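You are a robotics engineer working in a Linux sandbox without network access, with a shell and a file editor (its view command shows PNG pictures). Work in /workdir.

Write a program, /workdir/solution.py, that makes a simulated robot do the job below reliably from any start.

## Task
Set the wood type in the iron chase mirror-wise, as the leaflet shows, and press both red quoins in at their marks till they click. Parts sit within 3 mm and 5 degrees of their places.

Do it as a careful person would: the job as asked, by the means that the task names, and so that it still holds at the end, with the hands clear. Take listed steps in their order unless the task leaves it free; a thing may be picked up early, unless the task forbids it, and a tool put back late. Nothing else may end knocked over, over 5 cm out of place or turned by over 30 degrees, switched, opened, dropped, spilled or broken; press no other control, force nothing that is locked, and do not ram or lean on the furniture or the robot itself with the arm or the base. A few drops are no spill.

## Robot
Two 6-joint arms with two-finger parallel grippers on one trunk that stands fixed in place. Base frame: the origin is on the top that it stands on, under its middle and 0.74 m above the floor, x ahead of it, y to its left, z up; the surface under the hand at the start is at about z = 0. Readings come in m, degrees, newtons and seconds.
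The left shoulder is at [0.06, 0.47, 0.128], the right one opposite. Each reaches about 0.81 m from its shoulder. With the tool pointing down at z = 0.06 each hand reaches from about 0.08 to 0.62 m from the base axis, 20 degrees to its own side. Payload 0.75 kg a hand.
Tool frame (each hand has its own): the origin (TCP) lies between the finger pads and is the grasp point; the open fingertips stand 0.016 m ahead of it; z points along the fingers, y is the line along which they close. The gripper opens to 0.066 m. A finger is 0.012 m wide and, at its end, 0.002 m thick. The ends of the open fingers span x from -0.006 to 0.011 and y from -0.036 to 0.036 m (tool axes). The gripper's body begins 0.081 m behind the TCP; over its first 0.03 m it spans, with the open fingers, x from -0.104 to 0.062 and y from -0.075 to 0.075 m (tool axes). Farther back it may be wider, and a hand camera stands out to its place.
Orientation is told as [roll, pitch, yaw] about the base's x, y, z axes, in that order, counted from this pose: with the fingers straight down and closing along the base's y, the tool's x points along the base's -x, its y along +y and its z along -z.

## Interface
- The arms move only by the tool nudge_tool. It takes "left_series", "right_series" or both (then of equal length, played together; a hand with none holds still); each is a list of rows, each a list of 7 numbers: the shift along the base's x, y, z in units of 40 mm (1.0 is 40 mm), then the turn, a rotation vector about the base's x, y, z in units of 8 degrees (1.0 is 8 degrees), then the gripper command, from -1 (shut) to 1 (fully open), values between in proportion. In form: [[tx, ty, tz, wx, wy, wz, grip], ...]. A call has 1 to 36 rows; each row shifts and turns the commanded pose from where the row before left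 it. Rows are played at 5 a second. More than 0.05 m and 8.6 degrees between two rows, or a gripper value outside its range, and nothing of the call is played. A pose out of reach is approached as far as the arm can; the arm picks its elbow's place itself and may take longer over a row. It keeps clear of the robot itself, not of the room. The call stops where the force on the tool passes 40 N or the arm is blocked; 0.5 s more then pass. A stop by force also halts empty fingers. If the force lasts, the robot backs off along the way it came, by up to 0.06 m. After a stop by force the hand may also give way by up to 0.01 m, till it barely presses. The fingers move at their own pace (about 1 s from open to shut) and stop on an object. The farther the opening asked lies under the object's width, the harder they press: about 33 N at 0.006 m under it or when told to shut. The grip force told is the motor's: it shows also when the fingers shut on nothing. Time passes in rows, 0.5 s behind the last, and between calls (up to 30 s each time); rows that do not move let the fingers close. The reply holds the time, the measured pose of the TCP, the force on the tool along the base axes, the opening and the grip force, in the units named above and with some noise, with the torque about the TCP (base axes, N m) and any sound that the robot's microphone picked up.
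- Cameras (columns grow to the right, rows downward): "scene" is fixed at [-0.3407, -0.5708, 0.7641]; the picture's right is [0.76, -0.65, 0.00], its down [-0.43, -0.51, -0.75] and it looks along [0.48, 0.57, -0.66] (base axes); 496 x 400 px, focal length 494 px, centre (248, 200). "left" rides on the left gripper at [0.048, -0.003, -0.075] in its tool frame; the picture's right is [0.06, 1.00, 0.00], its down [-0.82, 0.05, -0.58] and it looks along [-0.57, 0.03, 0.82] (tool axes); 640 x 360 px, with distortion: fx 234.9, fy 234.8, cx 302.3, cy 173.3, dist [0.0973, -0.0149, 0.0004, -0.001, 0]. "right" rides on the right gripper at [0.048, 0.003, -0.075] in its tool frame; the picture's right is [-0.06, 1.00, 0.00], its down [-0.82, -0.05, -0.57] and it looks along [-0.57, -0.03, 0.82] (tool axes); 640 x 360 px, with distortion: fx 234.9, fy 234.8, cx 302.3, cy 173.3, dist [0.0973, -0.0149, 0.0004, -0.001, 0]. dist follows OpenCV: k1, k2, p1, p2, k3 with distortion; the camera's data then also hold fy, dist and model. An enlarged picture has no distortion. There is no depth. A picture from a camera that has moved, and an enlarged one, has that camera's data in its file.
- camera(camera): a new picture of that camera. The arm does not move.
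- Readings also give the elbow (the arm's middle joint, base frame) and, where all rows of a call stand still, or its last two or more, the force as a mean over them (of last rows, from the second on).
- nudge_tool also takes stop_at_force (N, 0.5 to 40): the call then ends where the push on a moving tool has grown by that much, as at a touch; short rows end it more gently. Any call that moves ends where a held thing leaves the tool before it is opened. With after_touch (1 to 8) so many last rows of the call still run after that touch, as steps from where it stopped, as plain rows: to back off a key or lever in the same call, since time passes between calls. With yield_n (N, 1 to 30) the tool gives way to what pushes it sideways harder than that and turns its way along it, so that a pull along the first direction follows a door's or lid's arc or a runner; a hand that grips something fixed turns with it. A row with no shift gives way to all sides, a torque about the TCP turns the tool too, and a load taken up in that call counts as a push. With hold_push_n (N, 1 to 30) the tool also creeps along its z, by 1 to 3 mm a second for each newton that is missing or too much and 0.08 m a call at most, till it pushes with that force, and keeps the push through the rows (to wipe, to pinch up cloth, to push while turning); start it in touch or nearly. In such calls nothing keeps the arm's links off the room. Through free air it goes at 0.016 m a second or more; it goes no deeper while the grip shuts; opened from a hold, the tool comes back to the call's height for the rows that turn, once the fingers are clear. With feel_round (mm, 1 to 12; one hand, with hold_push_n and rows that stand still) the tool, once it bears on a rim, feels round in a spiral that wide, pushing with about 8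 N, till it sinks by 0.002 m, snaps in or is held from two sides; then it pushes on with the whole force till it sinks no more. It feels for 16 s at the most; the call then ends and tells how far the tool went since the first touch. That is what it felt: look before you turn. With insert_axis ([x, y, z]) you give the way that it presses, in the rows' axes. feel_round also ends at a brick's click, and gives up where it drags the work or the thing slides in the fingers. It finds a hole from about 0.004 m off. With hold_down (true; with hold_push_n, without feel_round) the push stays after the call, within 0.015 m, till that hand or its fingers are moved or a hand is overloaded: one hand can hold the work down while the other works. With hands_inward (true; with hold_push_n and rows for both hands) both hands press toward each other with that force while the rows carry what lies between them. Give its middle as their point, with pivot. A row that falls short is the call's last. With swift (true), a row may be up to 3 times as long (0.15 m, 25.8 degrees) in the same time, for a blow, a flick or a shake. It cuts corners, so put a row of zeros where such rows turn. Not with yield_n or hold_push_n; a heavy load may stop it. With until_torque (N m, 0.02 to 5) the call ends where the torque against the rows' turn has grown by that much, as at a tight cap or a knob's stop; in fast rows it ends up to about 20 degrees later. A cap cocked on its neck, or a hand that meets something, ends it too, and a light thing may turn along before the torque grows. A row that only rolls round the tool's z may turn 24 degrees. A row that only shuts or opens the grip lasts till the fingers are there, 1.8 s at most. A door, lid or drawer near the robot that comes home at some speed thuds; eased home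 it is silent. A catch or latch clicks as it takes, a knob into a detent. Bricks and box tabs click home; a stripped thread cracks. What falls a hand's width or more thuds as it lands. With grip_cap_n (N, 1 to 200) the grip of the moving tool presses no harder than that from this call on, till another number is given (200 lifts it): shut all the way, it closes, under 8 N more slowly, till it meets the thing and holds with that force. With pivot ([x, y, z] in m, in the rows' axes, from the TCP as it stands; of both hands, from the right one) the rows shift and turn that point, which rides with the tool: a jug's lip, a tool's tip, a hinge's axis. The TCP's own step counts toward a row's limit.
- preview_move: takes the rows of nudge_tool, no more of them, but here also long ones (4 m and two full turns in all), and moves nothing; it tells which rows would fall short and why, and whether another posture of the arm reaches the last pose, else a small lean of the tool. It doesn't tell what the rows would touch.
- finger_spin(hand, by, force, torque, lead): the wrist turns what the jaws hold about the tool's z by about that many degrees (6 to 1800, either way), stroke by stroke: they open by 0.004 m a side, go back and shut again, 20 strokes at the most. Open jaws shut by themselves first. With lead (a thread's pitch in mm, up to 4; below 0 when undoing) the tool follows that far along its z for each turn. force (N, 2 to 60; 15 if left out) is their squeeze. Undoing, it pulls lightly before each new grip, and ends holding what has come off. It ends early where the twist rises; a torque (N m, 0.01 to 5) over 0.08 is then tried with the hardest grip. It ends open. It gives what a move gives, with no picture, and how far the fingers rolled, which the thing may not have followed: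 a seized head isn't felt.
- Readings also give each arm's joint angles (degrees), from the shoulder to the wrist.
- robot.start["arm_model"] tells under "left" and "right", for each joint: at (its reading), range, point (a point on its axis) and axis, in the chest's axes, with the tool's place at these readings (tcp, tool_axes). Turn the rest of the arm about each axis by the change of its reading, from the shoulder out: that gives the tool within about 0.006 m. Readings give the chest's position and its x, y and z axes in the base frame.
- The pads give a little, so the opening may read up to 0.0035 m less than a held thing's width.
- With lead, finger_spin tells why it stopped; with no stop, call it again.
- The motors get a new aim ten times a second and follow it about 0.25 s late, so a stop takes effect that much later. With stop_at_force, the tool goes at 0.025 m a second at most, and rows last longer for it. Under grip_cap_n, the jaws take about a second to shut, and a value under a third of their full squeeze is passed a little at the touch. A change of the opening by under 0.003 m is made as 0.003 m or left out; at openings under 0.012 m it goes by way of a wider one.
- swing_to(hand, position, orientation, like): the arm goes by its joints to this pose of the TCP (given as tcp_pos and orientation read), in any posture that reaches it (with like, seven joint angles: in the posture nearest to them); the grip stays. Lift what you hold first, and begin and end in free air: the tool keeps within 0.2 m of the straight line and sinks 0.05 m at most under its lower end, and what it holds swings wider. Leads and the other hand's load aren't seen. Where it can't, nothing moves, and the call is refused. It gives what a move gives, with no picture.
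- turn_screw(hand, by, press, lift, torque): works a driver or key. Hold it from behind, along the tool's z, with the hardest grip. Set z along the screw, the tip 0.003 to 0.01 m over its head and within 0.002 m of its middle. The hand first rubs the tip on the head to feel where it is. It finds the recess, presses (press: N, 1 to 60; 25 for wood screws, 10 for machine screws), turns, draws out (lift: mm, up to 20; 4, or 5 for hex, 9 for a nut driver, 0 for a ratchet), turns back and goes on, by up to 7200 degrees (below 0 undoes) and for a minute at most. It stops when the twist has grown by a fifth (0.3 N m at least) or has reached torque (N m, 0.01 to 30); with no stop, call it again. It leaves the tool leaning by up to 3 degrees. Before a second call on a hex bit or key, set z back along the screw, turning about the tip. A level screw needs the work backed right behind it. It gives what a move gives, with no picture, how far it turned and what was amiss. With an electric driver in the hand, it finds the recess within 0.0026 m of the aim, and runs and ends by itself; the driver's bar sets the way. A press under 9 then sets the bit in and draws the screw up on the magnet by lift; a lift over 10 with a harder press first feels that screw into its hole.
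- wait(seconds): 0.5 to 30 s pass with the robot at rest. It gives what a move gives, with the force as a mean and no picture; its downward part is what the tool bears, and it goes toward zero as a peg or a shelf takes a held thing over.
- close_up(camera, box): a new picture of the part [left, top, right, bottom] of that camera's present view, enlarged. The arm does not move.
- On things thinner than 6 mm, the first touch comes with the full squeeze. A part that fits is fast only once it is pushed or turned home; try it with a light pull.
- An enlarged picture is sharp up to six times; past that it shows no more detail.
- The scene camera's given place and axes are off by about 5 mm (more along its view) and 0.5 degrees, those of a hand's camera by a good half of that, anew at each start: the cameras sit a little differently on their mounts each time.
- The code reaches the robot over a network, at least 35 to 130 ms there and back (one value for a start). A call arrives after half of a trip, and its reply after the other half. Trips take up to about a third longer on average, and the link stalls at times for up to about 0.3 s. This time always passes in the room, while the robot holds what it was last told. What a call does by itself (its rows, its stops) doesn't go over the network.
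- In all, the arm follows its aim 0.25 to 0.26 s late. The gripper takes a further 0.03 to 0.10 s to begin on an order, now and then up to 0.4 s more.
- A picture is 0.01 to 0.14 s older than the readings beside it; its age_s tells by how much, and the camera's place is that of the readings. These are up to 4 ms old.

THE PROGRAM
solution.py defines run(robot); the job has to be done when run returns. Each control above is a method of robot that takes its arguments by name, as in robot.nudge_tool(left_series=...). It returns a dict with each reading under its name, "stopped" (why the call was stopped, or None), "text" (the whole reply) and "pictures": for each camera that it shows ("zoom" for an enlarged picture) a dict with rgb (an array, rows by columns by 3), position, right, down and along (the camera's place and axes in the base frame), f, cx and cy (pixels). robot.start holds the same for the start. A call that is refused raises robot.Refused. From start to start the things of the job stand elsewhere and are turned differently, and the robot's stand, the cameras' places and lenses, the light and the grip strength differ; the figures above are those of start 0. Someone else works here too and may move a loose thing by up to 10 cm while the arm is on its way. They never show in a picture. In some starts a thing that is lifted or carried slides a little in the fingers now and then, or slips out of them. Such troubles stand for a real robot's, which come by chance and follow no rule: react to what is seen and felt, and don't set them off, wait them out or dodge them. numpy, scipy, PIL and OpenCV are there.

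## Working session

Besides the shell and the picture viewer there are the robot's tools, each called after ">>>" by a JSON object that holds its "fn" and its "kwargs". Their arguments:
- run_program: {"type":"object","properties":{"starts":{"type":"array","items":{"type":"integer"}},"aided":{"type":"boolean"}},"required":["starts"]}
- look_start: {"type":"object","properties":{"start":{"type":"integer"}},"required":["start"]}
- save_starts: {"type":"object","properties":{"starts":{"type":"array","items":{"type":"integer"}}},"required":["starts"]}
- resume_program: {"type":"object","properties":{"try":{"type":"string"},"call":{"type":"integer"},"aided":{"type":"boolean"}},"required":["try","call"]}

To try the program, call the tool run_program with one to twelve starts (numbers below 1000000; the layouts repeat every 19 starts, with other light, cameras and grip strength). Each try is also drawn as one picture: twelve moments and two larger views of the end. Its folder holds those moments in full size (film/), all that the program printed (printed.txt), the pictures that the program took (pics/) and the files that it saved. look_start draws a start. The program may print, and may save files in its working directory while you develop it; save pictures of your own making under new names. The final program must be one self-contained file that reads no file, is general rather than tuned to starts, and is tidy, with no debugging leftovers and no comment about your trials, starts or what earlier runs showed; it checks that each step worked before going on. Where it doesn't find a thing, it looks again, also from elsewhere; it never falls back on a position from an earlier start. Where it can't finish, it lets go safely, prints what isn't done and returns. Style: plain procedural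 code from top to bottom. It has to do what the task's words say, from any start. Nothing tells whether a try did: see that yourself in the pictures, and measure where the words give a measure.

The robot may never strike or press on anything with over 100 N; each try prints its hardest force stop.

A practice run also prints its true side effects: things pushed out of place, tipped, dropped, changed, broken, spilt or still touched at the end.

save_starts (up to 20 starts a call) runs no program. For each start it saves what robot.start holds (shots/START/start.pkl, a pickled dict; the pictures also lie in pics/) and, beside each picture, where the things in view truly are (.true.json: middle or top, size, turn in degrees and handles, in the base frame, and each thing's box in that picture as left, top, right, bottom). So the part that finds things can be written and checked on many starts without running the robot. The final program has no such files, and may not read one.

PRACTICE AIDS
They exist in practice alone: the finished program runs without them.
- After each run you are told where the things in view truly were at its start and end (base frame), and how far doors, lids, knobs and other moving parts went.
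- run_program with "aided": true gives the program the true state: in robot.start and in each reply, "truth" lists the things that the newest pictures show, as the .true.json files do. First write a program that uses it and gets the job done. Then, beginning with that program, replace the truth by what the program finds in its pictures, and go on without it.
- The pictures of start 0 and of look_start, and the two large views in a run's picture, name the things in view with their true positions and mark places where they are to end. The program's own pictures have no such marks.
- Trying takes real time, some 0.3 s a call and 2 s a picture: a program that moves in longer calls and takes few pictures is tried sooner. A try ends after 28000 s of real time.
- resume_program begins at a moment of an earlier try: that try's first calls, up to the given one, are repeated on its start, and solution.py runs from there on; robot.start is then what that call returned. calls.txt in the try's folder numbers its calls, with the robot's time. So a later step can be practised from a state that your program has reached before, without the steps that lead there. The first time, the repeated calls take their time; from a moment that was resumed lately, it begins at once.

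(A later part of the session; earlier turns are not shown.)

```bash
cd /workdir && cat src/a_head.py src/b_arm.py src/c_see.py
```

```text
"""Sets the wood type in the chase and locks it with the two quoins.

Lengths are in mm, angles in radians, poses are 4 x 4 matrices in the base frame.
The hand's frame lies between the fingertips: x toward its camera, y along the jaws, z up the fingers.
A part's frame lies in the middle of its foot: y along the side that is gripped, z up.
The chase's frame lies in the middle of its floor: x toward the far wall, y to the left.
"""
import re
from types import SimpleNamespace as Record

import cv2
import numpy as np
from scipy.spatial.transform import Rotation

DEG = np.pi / 180
X, Y, Z = np.eye(3)


class Trouble(Exception):
    """A step did not work."""


# ---------------------------------------------------------------- poses

def shift(x=0.0, y=0.0, z=0.0):
    T = np.eye(4)
    T[:3, 3] = x, y, z
    return T


def turn(vector):
    T = np.eye(4)
    T[:3, :3] = cv2.Rodrigues(np.asarray(vector, float))[0]
    return T


def twist(step):
    return shift(*step[:3]) @ turn(step[3:])


def untwist(T):
    return np.r_[T[:3, 3], Rotation.from_matrix(T[:3, :3]).as_rotvec()]


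def inv(T):
    return np.linalg.inv(T)


def apply(T, points):
    return np.asarray(points) @ T[:3, :3].T + T[:3, 3]


def heading(T):
    """The turn of a pose about the vertical."""
    return np.arctan2(-T[0, 1], T[1, 1])


def tilt_of(T):
    return np.arccos(np.clip(T[2, 2], -1, 1))


def apart(A, B):
    """The distance and the angle between two poses."""
    step = untwist(inv(A) @ B)
    return np.linalg.norm(step[:3]), np.linalg.norm(step[3:])


def sigmas(x, y, z, roll, pitch, yaw):
    """How far a pose may be off, given in mm and degrees, as columns of twists."""
    return np.diag([x, y, z, roll * DEG, pitch * DEG, yaw * DEG])


def carried(T, spread):
    """The twists of one frame as those of another, in which it has the pose T."""
    spin = T[:3, :3] @ spread[3:]
    return np.r_[T[:3, :3] @ spread[:3] + np.cross(T[:3, 3], spin.T).T, spin]


# ---------------------------------------------------------------- the arms

LINKS = ((0, 0, 0), (0, 0, 0), (59.55, 0, 300), (0, 0, 300), (0, 0, 0), (0, 0, 0))
AXES = (Z, Y, Y, Z, Y, Z)
PALM = 199.8                                            # from the wrist to the TCP
TIPS = shift(3.67, 0, 16.35) @ turn(np.pi * X)          # the hand's frame in the tool's
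LOWEST = np.array([-172, -100, 28, -172, 8, -172]) * DEG
HIGHEST = np.array([172, 67, 174, 172, 123, 172]) * DEG
STIFFNESS = np.array([150, 265, 227, 78, 140, 10.4]) * 1000       # N mm a radian
OPEN = 66.0

# What keeps a joint off its aim, as first guesses that every move improves: an error in the
# tracked aim (6), friction (6), sag of shoulder and elbow, shoulder friction that grows with load.
LAG = np.r_[np.zeros(6), 0.16, 0.5, 0.38, 0.12, 0.18, 0.17, 0.183, 0.115, 0.088]
LAG_DOUBT = np.r_[8, 8, 8, 1.5, 1.5, 1.5, 0.05, 0.2, 0.1, 0.04, 0.05, 0.05, 0.02, 0.03, 0.02] ** 2
AIM_LOST = np.r_[LAG_DOUBT[:6], np.zeros(9)]
LAG_DRIFT = np.r_[0.15, 0.15, 0.2, 0.02, 0.02, 0.02, np.zeros(9)] ** 2
AIM_NOISE = np.r_[0.55, 0.55, 0.55, 0.14, 0.14, 0.14] ** 2


def joint_frames(arm, q):
    frames = [shift(*arm.shoulder)]
    for link, axis, angle in zip(LINKS, AXES, q):
        frames.append(frames[-1] @ shift(*link) @ turn(axis * angle))
    return frames[1:]


def tool_at(arm, q):
    return joint_frames(arm, q)[-1] @ shift(z=PALM)


def jacobian(arm, q):
    frames = joint_frames(arm, q)
    axes = np.array([T[:3, :3] @ axis for T, axis in zip(frames, AXES)])
    levers = apply(frames[-1], PALM * Z) - np.array([T[:3, 3] for T in frames])
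    return np.r_[np.cross(axes, levers).T, axes.T]


def joints_for(arm, tool):
    """The joint angles that put the tool there, or as near as the arm reaches."""
    wrist = apply(tool, -PALM * Z) - arm.shoulder
    upper, fore = np.linalg.norm(LINKS[2]), np.linalg.norm(LINKS[3])
    kink = np.arctan2(LINKS[2][0], LINKS[2][2])
    bend = np.arccos(np.clip((wrist @ wrist - upper ** 2 - fore ** 2) / (2 * upper * fore), -1, 1))
    waist = np.arctan2(wrist[1], wrist[0])
    lean = (np.arctan2(np.hypot(*wrist[:2]), wrist[2]) - kink
            - np.arctan2(fore * np.sin(bend), upper + fore * np.cos(bend)))
    R = (turn(Z * waist) @ turn(Y * (lean + bend + kink))).T @ tool
    return np.array([waist, lean, bend + kink, np.arctan2(R[1, 2], R[0, 2]),
                     np.arccos(np.clip(R[2, 2], -1, 1)), np.arctan2(R[2, 1], -R[2, 0])])


def hand_at(arm, q):
    """Where the hand truly is when the joints read q."""
    return tool_at(arm, q + arm.offset) @ TIPS


def joints_to(arm, hand):
    """What the joints read when the hand truly is there."""
    return joints_for(arm, hand @ inv(TIPS)) - arm.offset


def in_range(arm, q, margin=0):
    """Whether the joints keep this far from their ends, and the elbow within the room that it has to its side."""
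    waist, lean = (q + arm.offset)[:2]
    elbow = arm.shoulder[1] + np.sin(waist) * (LINKS[2][0] * np.cos(lean) + LINKS[2][2] * np.sin(lean))
    return bool(np.all((q > LOWEST + margin) & (q < HIGHEST - margin)) and arm.side * elbow < arm.elbow_room)


def within_reach(arm, hand):
    return in_range(arm, joints_to(arm, hand))


def read_tool(arm, reply):
    T = shift(*np.array(reply[arm.name + '_tcp_pos']) * 1000)
    T[:3, :3] = Rotation.from_euler('xyz', reply[arm.name + '_orientation'], degrees=True).as_matrix()
    return T @ turn(np.pi * Y)


def take_readings(arm, reply):
    arm.q = joints_for(arm, read_tool(arm, reply))
    arm.hand = hand_at(arm, arm.q)
    arm.width = reply[arm.name + '_width'] * 1000


def new_arm(robot, name, side, sounds):
    arm = Record(robot=robot, name=name, side=side, shoulder=np.array([60, 470 * side, 128.0]),
                 offset=np.zeros(6), lag=LAG.copy(), doubt=np.diag(LAG_DOUBT),
                 elbow_room=550, opening=OPEN, force=np.zeros(3), sounds=sounds, load=None)
    take_readings(arm, robot.start)
    arm.aim = read_tool(arm, robot.start)
    arm.told_mount = inv(arm.aim @ TIPS) @ told_camera(robot.start['pictures'][name])
    arm.mount = arm.told_mount
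    return arm


def lag_terms(arm, q, way):
    """Degrees by which each joint rests off its aim, for each unit of the entries of LAG."""
    frames = joint_frames(arm, q)
    outward = frames[0][:3, 0]
    elbow, wrist = ((frames[k][:3, 3] - arm.shoulder) @ outward / 1000 for k in (2, 3))
    tilt = 0.67 * frames[5][:3, 2] @ outward
    load = 7.36 * elbow + 11.8 * wrist + tilt
    terms = np.zeros((6, len(LAG)))
    terms[:, :6] = np.linalg.inv(jacobian(arm, q)) @ sigmas(1, 1, 1, 1, 1, 1) / DEG
    terms[:, 6:12] = -np.diag(way)
    terms[1, 12], terms[2, 13], terms[1, 14] = load, 11.8 * (wrist - elbow) + tilt, -way[1] * abs(load)
    return terms


def learn_lag(arm, way):
    """After a move through free air: a Kalman step on the joints that were sliding."""
    sliding = np.abs(way) > 0.9
    terms = lag_terms(arm, arm.q, way)[sliding]
    miss = (arm.q - joints_for(arm, arm.aim))[sliding] / DEG - terms @ arm.lag
    arm.doubt += np.diag(LAG_DRIFT)
    scatter = (terms @ arm.doubt @ terms.T + terms[:, :6] * AIM_NOISE @ terms[:, :6].T
               + 0.05 ** 2 * np.eye(len(miss)))
    if miss @ np.linalg.solve(scatter, miss) > 45:
        arm.doubt += np.diag(AIM_LOST) / 4
        return
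    gain = arm.doubt @ terms.T @ np.linalg.inv(scatter)
    arm.lag += gain @ miss
    arm.doubt -= gain @ terms @ arm.doubt


def rows_for(arm, aims, longest=1):
    rows = []
    for before, aim in zip([arm.aim] + aims, aims):
        step = np.r_[(aim[:3, 3] - before[:3, 3]) / 40, untwist(aim @ inv(before))[3:] / (8 * DEG)]
        count = max(1, int(np.ceil(max(np.linalg.norm(step[:3]), np.linalg.norm(step[3:])) / longest)))
        rows += [[float(v) for v in (*step / count, 2 * arm.opening / OPEN - 1)]] * count
    return rows


def play(arm, aims):
    """Sends the tool's aim through these poses."""
    rows = rows_for(arm, aims)
    for first in range(0, len(rows), 36):
        try:
            reply = arm.robot.nudge_tool(**{arm.name + '_series': rows[first:first + 36]})
        except arm.robot.Refused as refusal:
            raise Trouble('a move of the %s arm was refused: %s' % (arm.name, refusal))
        arm.aim = aims[-1]
        take_readings(arm, reply)
        arm.sounds += re.findall('snap|pop', str(reply.get('heard')))
        if reply['stopped'] or 'out of reach' in reply['text']:
            arm.aim, arm.force = read_tool(arm, reply), np.zeros(3)
            arm.doubt += np.diag(AIM_LOST)
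            raise Trouble('the %s arm was stopped: %s' % (arm.name, reply['stopped'] or 'out of reach'))


def path(arm, start, goal, speed, effort=0):
    """Joint readings, one a row, on a way that runs evenly in radius, bearing and height."""
    first, last = joints_to(arm, start), joints_to(arm, goal)
    ends = np.array([T[:3, 3] - arm.shoulder for T in (start, goal)])
    polar = np.c_[np.hypot(ends[:, 0], ends[:, 1]), np.arctan2(ends[:, 1], ends[:, 0]), ends[:, 2]]
    length = max(np.linalg.norm(ends[1] - ends[0]), 220 * apart(start, goal)[1], 220 * abs(last[5] - first[5]))
    steps = []
    for t in np.linspace(0, 1, int(max(length / (0.2 * speed), min(effort, 5))) + 2)[1:]:
        radius, bearing, height = polar[0] + t * (polar[1] - polar[0])
        hand = hand_at(arm, first + t * (last - first))
        hand[:3, 3] = arm.shoulder + (radius * np.cos(bearing), radius * np.sin(bearing), height)
        steps.append(joints_to(arm, hand))
    return steps


def give(arm, q, force):
    """How far the joints' aims must lie beyond q for the fingertips to press with this force."""
    lever = (tool_at(arm, q) @ TIPS - tool_at(arm, q))[:3, 3]
    return jacobian(arm, q).T @ np.r_[force, np.cross(lever, force)] / STIFFNESS


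def move(arm, goal, speed=150, force=None):
    """Moves the hand there, leading each joint by its friction and sag.

    With a force (N, base axes), the hand is expected to touch something and presses on it so hard.
    """
    if not within_reach(arm, goal):
        raise Trouble('a place is out of the reach of the %s arm' % arm.name)
    touching = force is not None
    force = np.array(force if touching else (0, 0, 0), float)
    steps = [arm.q] + path(arm, arm.hand, goal, speed, np.linalg.norm(force - arm.force))
    steps = np.array([q + give(arm, q, f) for q, f in zip(steps, np.linspace(arm.force, force, len(steps)))])
    ways = np.tanh(np.diff(steps, axis=0) * min(len(steps) - 1, 4) / (0.08 * DEG))
    way = ways[-1]
    rows = [(steps[0], ways[0])] + list(zip(steps[1:], ways)) + [(steps[-1], way)] * 2
    aims = [tool_at(arm, q - lag_terms(arm, q, w) @ arm.lag * DEG) for q, w in rows]
    eased = tool_at(arm, steps[-1] - lag_terms(arm, steps[-1], way * (1, 0, 0, 1, 1, 1)) @ arm.lag * DEG)
    arm.force = force
    play(arm, aims + [aims[-1] if touching else eased])
    if not touching:
        arm.aim = aims[-1]
        learn_lag(arm, way)
        arm.aim = shift(*eased[:3, 3] + arm.lag[:3]) @ turn(arm.lag[3:6] * DEG) @ shift(*-eased[:3, 3]) @ eased
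        arm.lag[:6] = 0


def settle(arm, goal, within=1.2, speed=60):
    """Moves there through free air, and again while the readings lie too far off."""
    for _ in range(4):
        move(arm, goal, speed)
        distance, angle = apart(arm.hand, goal)
        if distance < within and angle < 0.45 * within * DEG:
            return
    if distance > 4:
        raise Trouble('something is in the way of the %s hand' % arm.name)


def ease_off(arm, weight):
    """Takes the aim back to the hand, which friction holds where it is, and leaves it this weight (N)."""
    arm.force = -weight * Z
    q = arm.q + give(arm, arm.q, arm.force)
    play(arm, [tool_at(arm, q - lag_terms(arm, q, np.zeros(6)) @ arm.lag * DEG)] * 3)


def set_jaws(arm, opening):
    arm.opening = min(opening, OPEN)
    play(arm, [arm.aim])


# ---------------------------------------------------------------- pictures

# One finger of the shut hand: a pointed prism, and the bow behind it.
FINGER = ([(4.97, 0, 0), (4.97, 1.94, 0), (-4.97, 0, 0), (-4.97, 1.94, 0),
           (16.8, 6, 60), (16.8, 28.9, 60), (-31.9, 7.6, 75), (-31.9, 35.7, 75)],
          [(16, 5.5, 54), (16, 24, 54), (26, 7, 61), (26, 24, 61), (27, 8, 74), (27, 24, 74),
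           (18, 8, 84), (18, 30, 84), (-30, 8, 80), (-30, 30, 80)])
FINGER_EDGES = np.array([[(4.97, 1.84, 0), (13.1, 20.46, 41.35)], [(-4.97, -0.1, 0), (-28.77, 6.6, 66.35)],
                         [(4.97, -0.1, 0), (-4.97, -0.1, 0)]])


def tones(rgb):
    """Lightness, warmth and greenness, on a scale that depends little on the light."""
    return np.log(rgb + np.float32(50)) @ np.float32([(16.7, 35, -17.5), (16.7, 0, 35), (16.7, -35, -17.5)])


def told_camera(picture):
    T = shift(*np.array(picture['position']) * 1000)
    T[:3, :3] = Rotation.from_matrix(np.array([picture[k] for k in ('right', 'down', 'along')]).T).as_matrix()
    return T


def project(view, points):
    """Pixels of points that are given in the camera's frame."""
    depth = np.maximum(points[..., 2], 1.0)
    x, y = points[..., 0] / depth, points[..., 1] / depth
    k1, k2, p1, p2 = view.dist[:4]
    r = np.minimum(x * x + y * y, 4.0)
    swell = 1 + k1 * r + k2 * r * r
    x, y = x * swell + 2 * p1 * x * y + p2 * (r + 2 * x * x), y * swell + p1 * (r + 2 * y * y) + 2 * p2 * x * y
    return np.stack([x, y], -1) * view.focal + view.centre


def finger_mask(view, arm):
    mask = np.zeros(view.rgb.shape[:2], np.uint8)
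    margin = int(1.6 * view.focal[0] / 100) + 1
    for side in (1, -1):
        for hull in FINGER:
            corners = (np.array(hull) + Y * arm.width / 2) * (1, side, 1)
            lines = corners[:, None] + np.linspace(0, 1, 12)[:, None, None, None] * (corners - corners[:, None])
            pixels = project(view, apply(inv(arm.mount), lines.reshape(-1, 3)))
            cv2.fillConvexPoly(mask, cv2.convexHull(pixels.clip(-5000, 5000).astype(np.int32)), 1)
    return cv2.dilate(mask, cv2.getStructuringElement(cv2.MORPH_ELLIPSE, (2 * margin + 1,) * 2)) > 0


def new_view(arm, picture):
    """A picture with its camera; one that is enlarged more than twice is shrunk to that."""
    shrink = min(1.0, 480 / picture['f'])
    rgb = cv2.resize(picture['rgb'], None, fx=shrink, fy=shrink, interpolation=cv2.INTER_AREA)
    view = Record(rgb=rgb, dist=picture.get('dist', (0, 0, 0, 0)), arm=arm,
                  focal=np.array([picture['f'], picture.get('fy', picture['f'])]) * shrink,
                  centre=np.array([picture['cx'], picture['cy']]) * shrink - 0.5)
    view.q = joints_for(arm, told_camera(picture) @ inv(arm.told_mount) @ inv(TIPS))
    view.hand = hand_at(arm, view.q)
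    view.camera = view.hand @ arm.mount
    view.tones = tones(rgb)
    view.covered = finger_mask(view, arm)
    return view


def look(arm, around=None):
    """A picture from the hand's camera, enlarged round these points if any are given."""
    if around is None:
        view = arm.lens = new_view(arm, arm.robot.camera(camera=arm.name)['pictures'][arm.name])
    else:
        pixels = project(arm.lens, apply(inv(arm.hand @ arm.mount), around))
        size = np.array(arm.lens.rgb.shape[1::-1])
        half = size / 2 * np.clip((np.ptp(pixels, axis=0) / size).max(), 1 / 4, 1)
        middle = np.clip((pixels.min(0) + pixels.max(0)) / 2, half, size - half)
        box = [float(v) for v in (*middle - half, *middle + half)]
        view = new_view(arm, arm.robot.close_up(camera=arm.name, box=box)['pictures']['zoom'])
    arm.q, arm.hand = view.q, view.hand
    return view


# ---------------------------------------------------------------- edge models
# A model has a bevel, solids (convex, as planes) that hide things, and marks: points on its edges,
# each with the edge's direction and the normals of the two faces that meet there.
# Where it gleams, the rim of its upper face shows more clearly than its outline.

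TRUENESS = 0.2          # how far a model's edges may be from the true ones


def rect(x0, x1, y0, y1):
    return [(x0, y0), (x1, y0), (x1, y1), (x0, y1)]


def new_model(solids, marks, bevel=0, gleams=False, **more):
    return Record(solids=solids, marks=marks, bevel=bevel, gleams=gleams, **more)


def moved(T, solid):
    normals = solid[:, :3] @ T[:3, :3].T
    return np.c_[normals, solid[:, 3] + normals @ T[:3, 3]]


def prism(outline, low, high, T=np.eye(4)):
    """A solid from an anticlockwise outline, with its upper, lower and upright edges."""
    outline = np.array(outline, float)
    side = np.roll(outline, -1, 0) - outline
    normals = np.c_[side[:, 1], -side[:, 0], 0 * side[:, 0]] / np.linalg.norm(side, axis=1)[:, None]
    foot, top = (np.c_[outline, np.full(len(outline), z)] for z in (low, high))
    up = np.tile(Z, (len(outline), 1))
    solid = np.r_[np.c_[normals, (normals * foot).sum(1)], [(0, 0, 1, high), (0, 0, -1, -low)]]
    edges = np.array([np.stack([top, np.roll(top, -1, 0), normals, up], 1),
                      np.stack([foot, np.roll(foot, -1, 0), normals, -up], 1),
                      np.stack([foot, top, normals, np.roll(normals, 1, 0)], 1)]) @ T[:3, :3].T
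    edges[:, :, :2] += T[:3, 3]
    return moved(T, solid), edges


def marks_on(edges, step):
    marks = []
    for start, end, one, other in edges:
        length = np.linalg.norm(end - start)
        count = max(1, round(length / step))
        marks += [(start + (k + 0.5) / count * (end - start), (end - start) / length, one, other)
                  for k in range(count)]
    return np.array(marks)


def hidden(points, eye, solids):
    result = np.zeros(len(points), bool)
    for solid in solids:
        here = points @ solid[:, :3].T - solid[:, 3] + 0.1
        there = solid[:, :3] @ eye - solid[:, 3] + 0.1
        crossing = here / np.where(here == there, 1, here - there)
        enters = np.where((here > 0) & (there <= 0), crossing, 0).max(1)
        leaves = np.where((here <= 0) & (there > 0), crossing, 1).min(1)
        result |= (enters < leaves) & ~((here > 0) & (there > 0)).any(1)
    return result


def in_sight(view, points):
    """Which points (base frame) fall into the picture, clear of the fingers."""
    local = apply(inv(view.camera), points)
    pixels = project(view, local)
    inside = ((local[..., 2] > 20) & (np.hypot(local[..., 0], local[..., 1]) < 1.6 * local[..., 2])
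              & (pixels > 3).all(-1) & (pixels < np.array(view.rgb.shape[1::-1]) - 4).all(-1))
    u, v = pixels[inside].astype(int).T
    inside[inside] = ~view.covered[v, u]
    return inside


def visible_marks(view, model, T, others=()):
    """The marks that the view shows, each moved to where the eye sees its bevelled edge."""
    eye = apply(inv(T), view.camera[:3, 3])
    marks = model.marks[in_sight(view, apply(T, model.marks[:, 0]))]
    toward = (eye - marks[:, 0]) / np.linalg.norm(eye - marks[:, 0], axis=1)[:, None]
    facing = (toward[:, None] * marks[:, 2:]).sum(2)
    shown = ((facing.max(1) > 0.05) & ~hidden(marks[:, 0], eye, model.solids)
             & ~hidden(apply(T, marks[:, 0]), view.camera[:3, 3], others))
    share = np.where(facing.min(1) > 0, 0.5, abs(facing[:, 0]) > abs(facing[:, 1]))
    upward = marks[:, 2:] @ T[2, :3] * model.gleams
    share = np.where(upward.max(1) > 0.7, upward.argmax(1), share)[:, None]
    marks[:, 0] -= model.bevel * (share * marks[:, 2] + (1 - share) * marks[:, 3])
    return marks[shown]


def across(view, T, marks):
    """The marks' pixels and the directions across their edges in the picture."""
    local = inv(view.camera) @ T
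    pixels = project(view, apply(local, marks[:, 0]))
    along = project(view, apply(local, marks[:, 0] + 0.1 * marks[:, 1])) - pixels
    return pixels, along[:, ::-1] * (1, -1) / (np.linalg.norm(along, axis=1)[:, None] + 1e-9)


def nearby_edges(view, pixels, normals, reach):
    """The four strongest edges across each pixel: how far off they lie, and how sure they are."""
    steps = np.arange(-reach - 1.5, reach + 1.6, 0.5)
    profile = 0
    for aside in (-2, -1, 0, 1, 2):
        at = ((pixels + aside * normals[:, ::-1] * (-1, 1))[:, None] + steps[:, None] * normals[:, None])
        profile += cv2.remap(view.tones, at.astype(np.float32), None, cv2.INTER_LINEAR,
                             borderMode=cv2.BORDER_REPLICATE) / 5
    slope = np.linalg.norm(profile[:, 2:] - profile[:, :-2], axis=2)
    before, here, after = slope[:, :-2], slope[:, 1:-1], slope[:, 2:]
    place = steps[2:-2] + 0.25 * (after - before) / np.maximum(2 * here - after - before, 1e-6)
    power = np.where((here > before) & (here >= after), here, 0)
    best = np.argsort(-power, 1)[:, :4]
    return np.take_along_axis(place, best, 1), np.clip((np.take_along_axis(power, best, 1) - 0.9) / 2, 0, 1)


def fit(view, model, guess, spread, reaches=(8, 4, 2), others=(), start=None):
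    """Lays the model's edges on the picture's, from a guess that may be off by the spread.

    Gives the pose, the share of the visible marks that found an edge, and the number of those.
    """
    z = np.zeros(spread.shape[1]) if start is None else start
    for reach in reaches:
        T = guess @ twist(spread @ z)
        marks = visible_marks(view, model, T, others)
        if len(marks) < 6:
            return Record(pose=T, share=0.0, hits=0.0, count=0.0, strain=0.0, marks=marks)
        pixels, normals = across(view, T, marks)
        places, power = nearby_edges(view, pixels, normals, reach)

        def drift(pose):
            return ((project(view, apply(inv(view.camera) @ pose, marks[:, 0])) - pixels) * normals).sum(1)

        J = np.stack([drift(T @ twist(0.01 * column)) * 100 for column in spread.T], 1)
        scale = view.focal[0] / np.linalg.norm(apply(T, marks[:, 0]) - view.camera[:3, 3], axis=1).mean()
        for sigma in np.geomspace(0.6 * reach, max(1.1 if model.gleams else 0.5, 0.15 * reach, TRUENESS * scale), 6):
            gaps = places - drift(guess @ twist(spread @ z))[:, None]
            likely = power * np.exp(-0.5 * (gaps / sigma) ** 2)
            weights = likely / (likely.sum(1, keepdims=True) + 0.2) / (4 * sigma ** 2)
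            z = z + np.linalg.solve(J.T @ (J * weights.sum(1)[:, None]) + np.eye(len(z)),
                                    J.T @ (weights * gaps).sum(1) - z)
    hit = likely.max(1)
    clear = np.where(model.gleams & ((marks[:, 2:] @ T[2, :3]).max(1) < 0.7), 0.2, 1)
    return Record(pose=guess @ twist(spread @ z), share=hit @ clear / clear.sum(), hits=hit @ clear,
                  count=clear.sum(), strain=z @ z, marks=marks, hit=hit)


def merit(found):
    return found.hits - 0.4 * found.count - found.strain


def edge_maps(image, blur):
    """For eight directions: how near each pixel is to an edge that runs across that direction."""
    image = cv2.GaussianBlur(tones(image), (0, 0), 0.8)
    slopes = np.array([cv2.Sobel(image, -1, 1, 0), cv2.Sobel(image, -1, 0, 1)]) / 8
    gx, gy = np.take_along_axis(slopes, (slopes ** 2).sum(0).argmax(2)[None, ..., None], 3)[..., 0]
    power, angle = np.clip((np.hypot(gx, gy) - 0.6) / 1.8, 0, 1), np.arctan2(gy, gx)
    disc = cv2.getStructuringElement(cv2.MORPH_ELLIPSE, (2 * int(blur / 2) + 1,) * 2)
    return np.array([cv2.GaussianBlur(cv2.dilate(power * np.cos(angle - k * np.pi / 8) ** 16, disc), (0, 0), 0.6 * blur)
                     for k in range(8)])


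def direction_index(normals):
    return np.round(np.arctan2(normals[..., 1], normals[..., 0]) / np.pi * 8).astype(int) % 8


def search(view, model, guess, spread, blur=6, others=()):
    """Like fit, for a rough guess: tries thousands of poses and fits the most promising ones."""
    marks = visible_marks(view, model, guess, others)
    marks = marks[::max(1, len(marks) // 150)]
    if len(marks) < 6:
        return fit(view, model, guess, spread, others=others)
    maps = np.where(view.covered, 0.15, edge_maps(view.rgb, blur))
    maps = np.pad(maps, ((0, 0), (1, 1), (1, 1)), constant_values=0.15)
    draws = np.random.default_rng(0).normal(size=(4000, spread.shape[1])) * 1.1
    steps = draws @ spread.T
    points = np.einsum('kij,nj->kni', Rotation.from_rotvec(steps[:, 3:]).as_matrix(), marks[:, 0]) + steps[:, None, :3]
    pixels = project(view, apply(inv(view.camera) @ guess, points)) + 1.5
    u, v = pixels.clip(0, np.array(maps.shape[:0:-1]) - 1).astype(int).transpose(2, 0, 1)
    scores = maps[direction_index(across(view, guess, marks)[1]), v, u].mean(1)
    fits = [fit(view, model, guess, spread, (2 * blur, 8, 4, 2), others, draws[k]) for k in np.argsort(-scores)[:6]]
    return max(fits, key=merit)


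def from_above(view, box, height, step):
    """The picture laid flat on the level plane at this height, and where it shows that plane."""
    x, y = np.meshgrid(np.arange(box[0], box[1], step), np.arange(box[2], box[3], step))
    points = np.stack([x, y, np.full(x.shape, height)], -1)
    pixels = project(view, apply(inv(view.camera), points)).astype(np.float32)
    return cv2.remap(view.rgb, pixels, None, cv2.INTER_LINEAR).astype(np.float32), in_sight(view, points)
```

```bash
cd /workdir && cat src/d_chase.py
```

```text
# ---------------------------------------------------------------- the chase

FLOOR = 12.0                    # its floor above the table
DEPTH, BREADTH, WALL = 61.2, 86.45, 10.0        # half its inside, and the height of its walls
LUG_END, LUG_HEIGHT, MARK = -52.5, 6.7, 45.1


def chase_model():
    solids = [prism(outline, -1, WALL)[0] for outline in (
        rect(DEPTH, 77.5, -102.65, 102.65), rect(-77.5, -DEPTH - 1.6, -102.65, 102.65),
        rect(-77.5, 77.5, BREADTH, 102.65), rect(-77.5, 77.5, -102.65, -BREADTH))]
    inner = prism(rect(-DEPTH, DEPTH, -BREADTH, BREADTH), 0, WALL)[1]
    inner[:, :, 2] *= -1
    inner[0, 3, :2, 0] -= 1.6
    outer = prism(rect(-77.5, 77.5, -102.65, 102.65), 0, WALL)[1]
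    for edges in (inner, outer):
        edges[1, :, 3] = edges[1, :, 2]
    plate, rim = prism(rect(-82.5, 82.5, -120, 120), -FLOOR, 0)
    solids.append(plate)
    edges = [*inner[:2], *outer[:2], *rim[:2]]
    for y in (-71.3, -18.8, 18.8, 71.3):
        lug, corners = prism(rect(-DEPTH, LUG_END, y - 3.8, y + 3.8), 0, LUG_HEIGHT)
        solids.append(lug)
        edges.append(corners[1, :3])
    for y in (-45.35, 45.35):
        edges.append(prism([(-74.1, y + 5.33), (-74.1, y - 5.33), (-64.5, y)], WALL - 1, WALL + 0.1)[1][0])
    return new_model(solids, marks_on(np.concatenate(edges), 3))


CHASE = chase_model()
SURROUNDS = [prism(outline, 0, WALL)[0] for outline in (
    rect(DEPTH, 900, -900, 900), rect(-900, -DEPTH, -900, 900),
    rect(-900, 900, BREADTH, 900), rect(-900, 900, -900, -BREADTH))]
REST = (5, 280, 150)
# Bearing, radius, roll and lean of the views that cover the table; in none does an arm stand far out to its side.
STATIONS = ((6, 290, 45, -20), (6, 170, 45, 0), (24, 170, -45, 0), (24, 170, 0, -20), (54, 170, 0, -20),
            (96, 230, 90, -20), (78, 290, -90, 0), (84, 320, -90, 0), (72, 350, 0, 0), (54, 380, -90, 0),
            (48, 470, -90, 0), (42, 470, -90, 0), (42, 470, 45, 0), (42, 470, 90, 0), (24, 380, 0, 0),
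            (6, 380, 45, 0), (12, 320, 0, 0), (-6, 410, -90, -20))


def upright(x, y, z, yaw):
    return shift(x, y, z) @ turn(Z * yaw)


def station(arm, bearing, radius, height, roll=0):
    """A hand pose in the arm's own terms: degrees toward the middle, distance, height, degrees of roll."""
    angle = -arm.side * bearing * DEG
    return upright(arm.shoulder[0] + radius * np.cos(angle), arm.shoulder[1] + radius * np.sin(angle),
                   height, angle + np.pi + arm.side * roll * DEG)


def calibrate_camera(arm):
    """Finds how the camera sits on the hand, from the outline of the fingers."""
    for bearing in (5, 25, 45):
        move(arm, station(arm, bearing, 280, 150))
        view = look(arm)
        view.covered[:] = False
        edges = [((start + Y * arm.width / 2) * (1, side, 1), (end + Y * arm.width / 2) * (1, side, 1), Z, X)
                 for side in (1, -1) for start, end in FINGER_EDGES]
        fingers = new_model([], marks_on(edges, 0.7))
        found = search(view, fingers, view.hand, carried(arm.mount, sigmas(2.5, 2.5, 3, 0.6, 0.6, 0.6)))
        if found.share > 0.8:
            arm.mount = inv(found.pose) @ view.camera
            return
    raise Trouble('the %s camera does not show its fingers' % arm.name)


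def spot_chase(view):
    """The likeliest pose of the chase in a wide view: a dark frame on a lighter table."""
    box, step = (120, 480, -330, 330), 4
    image, seen = from_above(view, box, FLOOR + WALL, step)
    if seen.sum() < 2000:
        return 0, None
    dark = np.clip(1.4 - 2 * image.mean(2) / np.percentile(image[seen], 65), -0.5, 0.7) * seen
    x, y = np.meshgrid(*[np.arange(-42, 43) * step] * 2)
    best = (0, None)
    for yaw in np.arange(-28, 29, 4) * DEG:
        along, aside = x * np.cos(yaw) + y * np.sin(yaw), y * np.cos(yaw) - x * np.sin(yaw)
        outside = np.maximum(abs(along) - DEPTH, abs(aside) - BREADTH)
        frame = (abs(outside - 8) < 8) * 1.0 - (abs(outside - 44) < 8) * 0.7
        scores = cv2.filter2D(dark, -1, frame, borderType=cv2.BORDER_CONSTANT)
        row, column = np.unravel_index(scores.argmax(), scores.shape)
        if scores.max() > best[0]:
            best = scores.max(), upright(box[0] + column * step, box[2] + row * step, FLOOR, yaw)
    return best


def sight_chase(job, view, guess, doubt):
    """Fits the chase in a view whose own pose may be off by doubt (mm), and learns from that."""
    spread = carried(inv(guess) @ view.hand, sigmas(1, 1, 1, 0.25, 0.25, 0.25) * doubt)
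    found = search(view, CHASE, guess, spread)
    if found.share < 0.6 or len(found.marks) < 250:
        return False
    if not job.sightings:
        job.chase = upright(*found.pose[:2, 3], FLOOR, heading(found.pose))
    job.sightings.append((view.arm, view.q, inv(view.hand) @ found.pose))
    solve_offsets(job)
    return True


def find_chase(job):
    spots = sorted(((*spot_chase(view), view) for view in job.views), key=lambda spot: -spot[0])
    return any(score > 0 and sight_chase(job, view, guess, 9) for score, guess, view in spots[:6])


def solve_offsets(job):
    """The errors of the joint readings and the chase's pose that best explain all sightings of it."""
    def misses(x):
        chase = upright(x[0], x[1], FLOOR, x[2] * DEG)
        result = []
        for arm, q, seen in job.sightings:
            offset = x[3:9] if arm.side > 0 else x[9:]
            hand = tool_at(arm, q + offset * DEG) @ TIPS
            result.append(untwist(inv(hand) @ chase @ inv(seen)) / np.diag(sigmas(0.6, 0.6, 0.6, 0.2, 0.2, 0.2)))
        return np.array(result)

    x = np.r_[job.chase[:2, 3], heading(job.chase) / DEG, job.arms[0].offset / DEG, job.arms[1].offset / DEG]
    prior = np.diag(np.r_[0, 0, 0, np.full(12, 1 / 1.5 ** 2)])
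    for trust in (1e4, 1e2, 12, 12):
        miss = misses(x)
        J = np.stack([(misses(x + 0.01 * unit) - miss).ravel() * 100 for unit in np.eye(len(x))], 1)
        weights = np.repeat(1 / (1 + (miss ** 2).sum(1) / trust), 6)
        x -= np.linalg.solve(J.T @ (J * weights[:, None]) + prior, J.T @ (weights * miss.ravel()) + prior @ x)
    job.chase = upright(x[0], x[1], FLOOR, x[2] * DEG)
    for arm, offset in zip(job.arms, (x[3:9], x[9:])):
        arm.offset = offset * DEG
        arm.hand = hand_at(arm, arm.q)
    for view in job.views:
        view.hand = hand_at(view.arm, view.q)
        view.camera = view.hand @ view.arm.mount


def calibrate_arm(job, arm):
    """Looks at the chase from several sides to learn how the joint readings err."""
    line = job.chase[:3, 3] - arm.shoulder
    distance, bearing = np.hypot(*line[:2]), -arm.side * np.arctan2(line[1], line[0]) / DEG
    count = 0
    for short, aside, height, roll in ((60, 0, 170, 0), (170, 8, 160, -25), (90, -8, 130, 45), (30, 3, 120, 110),
                                       (20, 0, 110, -100), (0, 0, 90, -25), (110, 0, 120, 10), (40, 5, 140, -50)):
        hand = station(arm, bearing + aside, min(distance - short, 530), height, roll)
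        line = hand[:3, 3] - job.chase[:3, 3]
        lean = np.cross(Z, line / np.linalg.norm(line)) * 0.6
        hand[:3, :3] = turn(lean)[:3, :3] @ hand[:3, :3]
        if within_reach(arm, hand):
            move(arm, hand)
            count += sight_chase(job, look(arm), job.chase, 3 if count else 11)
    move(arm, station(arm, *REST))
    if count < 3:
        raise Trouble('the %s camera does not make out the chase' % arm.name)


def survey(arm, aside=0):
    """Wide views that together show the arm's half of the table."""
    views = []
    for bearing, radius, roll, lean in STATIONS:
        hand = station(arm, bearing + aside, radius, 180, roll) @ turn(Y * lean * DEG)
        if within_reach(arm, hand):
            move(arm, hand, 200)
            views.append(look(arm))
    move(arm, station(arm, *REST))
    return views
```

```bash
cd /workdir && cat src/i_run.py; ls runs/029_start1043 runs/029_start1043/fit | head -100
```

```text
# ---------------------------------------------------------------- the job

def new_slot(kind, home, after, short, low, tilt=0, gap=3.5, lean=0, rock=0):
    """Where a part belongs in the chase, and how it goes in after those of the given slots.

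    It comes down this much short of its place and a gap to the right of it, till its left end is this
    low over the floor. Tilted (degrees), it rests with its right end on the rim while it slides left.
    It leans (N) on what lies beyond it, and is rocked back (degrees) to give the far finger room.
    """
    return Record(kind=kind, home=home, after=after, short=short, low=low, tilt=tilt * DEG, gap=gap, lean=lean,
                  rock=rock * DEG, part=None, tries=0, failed=[])


def new_row(kinds, far, short):
    left, slots = BREADTH, []
    for kind in kinds:
        home = upright(far - TYPE_LENGTH / 2, left - 0.25 - kind.size[0] / 2, 0, -np.pi / 2)
        slots.append(new_slot(kind, home, slots[-1:], short, 14 if len(slots) == len(kinds) - 1 else 2.5))
        left -= kind.size[0] + 0.25
    return slots


def new_stages():
    """The slots in the leaflet's order, in groups that are filled and then pushed home together."""
    first, thin, second, thick, quoins = DEPTH - np.cumsum([0, TYPE_LENGTH, THIN.size[1], TYPE_LENGTH, THICK.size[1]])
    row = new_row(FIRST_ROW, first, 6.5)
    groups = (row + [new_slot(THIN, upright((thin + second) / 2, 0, 0, -np.pi / 2), row, 9, 0, 3.3, 6)],
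              new_row(SECOND_ROW, second, 9),
              [new_slot(THICK, upright((thick + quoins) / 2, 0, 0, -np.pi / 2), [], 5, 0, 3.3, 6, 1, 8)],
              [new_slot(QUOIN, shift((quoins - DEPTH) / 2, y), [], 0, 2, 6.5, 3.5, 1) for y in (MARK, -MARK)])
    return [Record(slots=slots, pushes=3, measured=True) for slots in groups]


def look_round(job, spot):
    """Wide views of the table round this spot."""
    arm = min(job.arms, key=lambda arm: np.linalg.norm((spot - arm.shoulder)[:2]))
    line = spot - arm.shoulder
    bearing, radius = -arm.side * np.arctan2(line[1], line[0]) / DEG, np.hypot(*line[:2])
    views = []
    for roll, aside, short in ((0, 0, 0), (90, 0, 0), (-90, 0, 0), (0, 0, 90), (45, -70, -30), (-45, 70, -30)):
        distance = np.clip(radius - short, 190, 480)
        hand = station(arm, bearing + aside / distance / DEG, distance, 170, roll)
        if cost_at(arm, shift(z=-HOVER) @ hand, OPEN, room_without(job, None)) < 20 and trunk_room(hand, OPEN) > 40:
            arm.opening = OPEN
            travel(job, arm, hand)
            views.append(look(arm))
    return views


def choose(job, slot):
    """A loose part that is of the slot's kind, or else the likeliest to be; looks for more where there is none."""
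    kind = slot.kind
    while job.lost:
        lost = job.lost.pop()
        views = look_round(job, lost.spot)
        for level in (0, FLOOR):
            find_parts(job, views, lost.kind, level)
    while True:
        loose = [part for part in job.parts if not (part.slot or part.barred) and part.kind.colour == kind.colour]
        fitting = [part for part in loose if part.kind is kind]
        if fitting:
            return min(fitting, key=lambda part: apart(part.pose, job.chase @ slot.home)[0])
        doubtful = [part for part in loose if not part.sure and part.rivals.get(kind.name, 0) > 0.6 * part.merit]
        if doubtful:
            part = max(doubtful, key=lambda part: part.rivals[kind.name] / part.merit)
            part.kind = kind
            return part
        if not job.surveys:
            raise Trouble('the %s is nowhere to be seen' % kind.name)
        aside = job.surveys.pop()
        for arm in job.arms:
            arm.opening = OPEN
            travel(job, arm, station(arm, *REST))
            find_parts(job, survey(arm, aside), kind)


def recover(job):
    """Leaves both hands empty and in free air."""
    for arm in job.arms:
        load = arm.load
        if load and arm.width < span(load.part.kind, load.grip) - 4:
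            load.part.pose, arm.load = arm.hand @ inv(load.grip), None
            lose(job, load.part)
        if arm.load is None and 1 < arm.width < 50 and arm.opening == 0:
            set_jaws(arm, arm.width + 6)
        if arm.hand[2, 3] < 55:
            move(arm, shift(z=60 - arm.hand[2, 3]) @ arm.hand, 40)
        if arm.load:
            kind, room = load.part.kind, room_without(job, load.part)
            rests = [way_down(arm, kind, load.grip, pose, room) for pose, _ in
                     free_rests(job, kind, room, 400, load.grip[:3, 2])]
            rest = min(rests, key=lambda rest: rest.cost)
            if rest.cost == np.inf:
                raise Trouble('there is no room to put the %s down' % kind.name)
            put_down(job, arm, rest)


def stands_ready(job, part, slot):
    """Whether a loose part already stands in the chase as it would after being set down there."""
    place = nearest_like(part.kind, place_of(job, part), slot.home)
    x, y, z = (place - slot.home)[:3, 3]
    return -slot.short - 9 < x < 3 and abs(y) < 10 and abs(z) < 3 and apart(place, slot.home)[1] < 10 * DEG


def fill(job, slot):
    """Brings a part for this slot one step nearer to it."""
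    part = choose(job, slot)
    if part.kind is not QUOIN and stands_ready(job, part, slot):
        part.pose = job.chase @ standing(part.kind, nearest_like(part.kind, place_of(job, part), slot.home))
        slot.part, part.slot = part, slot
        inspect(job, [slot])
        return
    step = plan(job, part, way_in(job, slot)[0], slot.failed)
    tell(part, step)
    slot.failed.append(step)
    part.pose = part.pose @ step.half
    pick_up(job, part, step)
    if step.rest:
        put_down(job, step.arm, step.rest)
    elif lies_flat(part.kind, part.pose):
        hand_over(job, step.arm)
    else:
        insert(job, step.arm, slot)
    slot.failed.pop()


def next_step(job):
    """Does the first thing that is missing; tells whether there was any that is still worth trying."""
    for stage in job.stages:
        for slot in stage.slots:
            if slot.part is None:
                slot.tries += 1
                if slot.tries <= 12:
                    fill(job, slot)
                return slot.tries <= 12
        if not stage.measured:
            inspect(job, stage.slots)
            stage.measured = True
            return True
        short = [slot for slot in stage.slots if slot.kind is not QUOIN and shortfall(job, slot) > 2]
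        if short and stage.pushes:
            stage.measured, stage.pushes = False, stage.pushes - 1
            push_home(job, stage.slots[-1:] if stage.slots[-1].kind is THIN else short)
            for slot in short:
                slot.part.pose = shift(*job.chase[:3, 0] * shortfall(job, slot)) @ slot.part.pose
            return True
    return False


def get_bearings(job):
    """Finds the chase, the leaflet and the parts, and how the cameras and the joints err."""
    for arm in job.arms:
        calibrate_camera(arm)
    for aside in (0, 4, 8):
        for arm in job.arms:
            job.views += survey(arm, aside)
        if find_chase(job):
            break
    else:
        raise Trouble('the chase is not to be seen')
    for arm in job.arms:
        arm.elbow_room = SIDE - 30 + arm.side * job.chase[1, 3]
        calibrate_arm(job, arm)
    find_leaflet(job)
    find_parts(job, job.views)


def set_forme(job):
    """Works on while there is something to do; after any trouble it empties its hands and takes stock anew."""
    for _ in range(120):
        try:
            recover(job)
            if not next_step(job):
                return
        except Trouble as trouble:
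            job.trouble = trouble


def wind_up(job):
    """Empties the hands, takes a last look at the forme and draws the arms back."""
    for _ in range(3):
        try:
            recover(job)
            for stage in job.stages:
                inspect(job, [slot for slot in stage.slots if slot.part and slot.kind.size[1] == TYPE_LENGTH])
            for arm in job.arms:
                travel(job, arm, station(arm, *REST))
            return
        except Trouble as trouble:
            job.trouble = trouble


def faults(job):
    """What the forme still lacks."""
    result = []
    for slot in (slot for stage in job.stages for slot in stage.slots):
        distance, angle = apart(place_of(job, slot.part), slot.home) if slot.part else (np.inf, 0)
        if distance > 3 or angle > 5 * DEG:
            result.append('the %s is not in its place' % slot.kind.name)
    locked = job.sounds.count('snap') - job.sounds.count('pop')
    return result + ['%d of the 2 quoins clicked home' % locked] * (locked < 2)


def run(robot):
    sounds = []
    job = Record(arms=[new_arm(robot, 'left', 1, sounds), new_arm(robot, 'right', -1, sounds)], sounds=sounds,
                 views=[], sightings=[], parts=[], lost=[], stages=new_stages(), surveys=[2, 6],
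                 dice=np.random.default_rng(0), trouble=None)
    for _ in range(3):
        try:
            get_bearings(job)
            break
        except Trouble as trouble:
            job.trouble = trouble
    else:
        print('Not done, no part is set: %s.' % job.trouble)
        return
    set_forme(job)
    wind_up(job)
    if faults(job):
        print('Not done: %s. The last trouble: %s.' % ('; '.join(faults(job)), job.trouble))
    else:
        print('The forme is set, and both quoins have clicked home.')
runs/029_start1043:
calls.txt
cases.pkl
dbg.txt
film
film.png
log.pkl
pics
printed.txt
solution.pyls: cannot access 'runs/029_start1043/fit': No such file or directory
```

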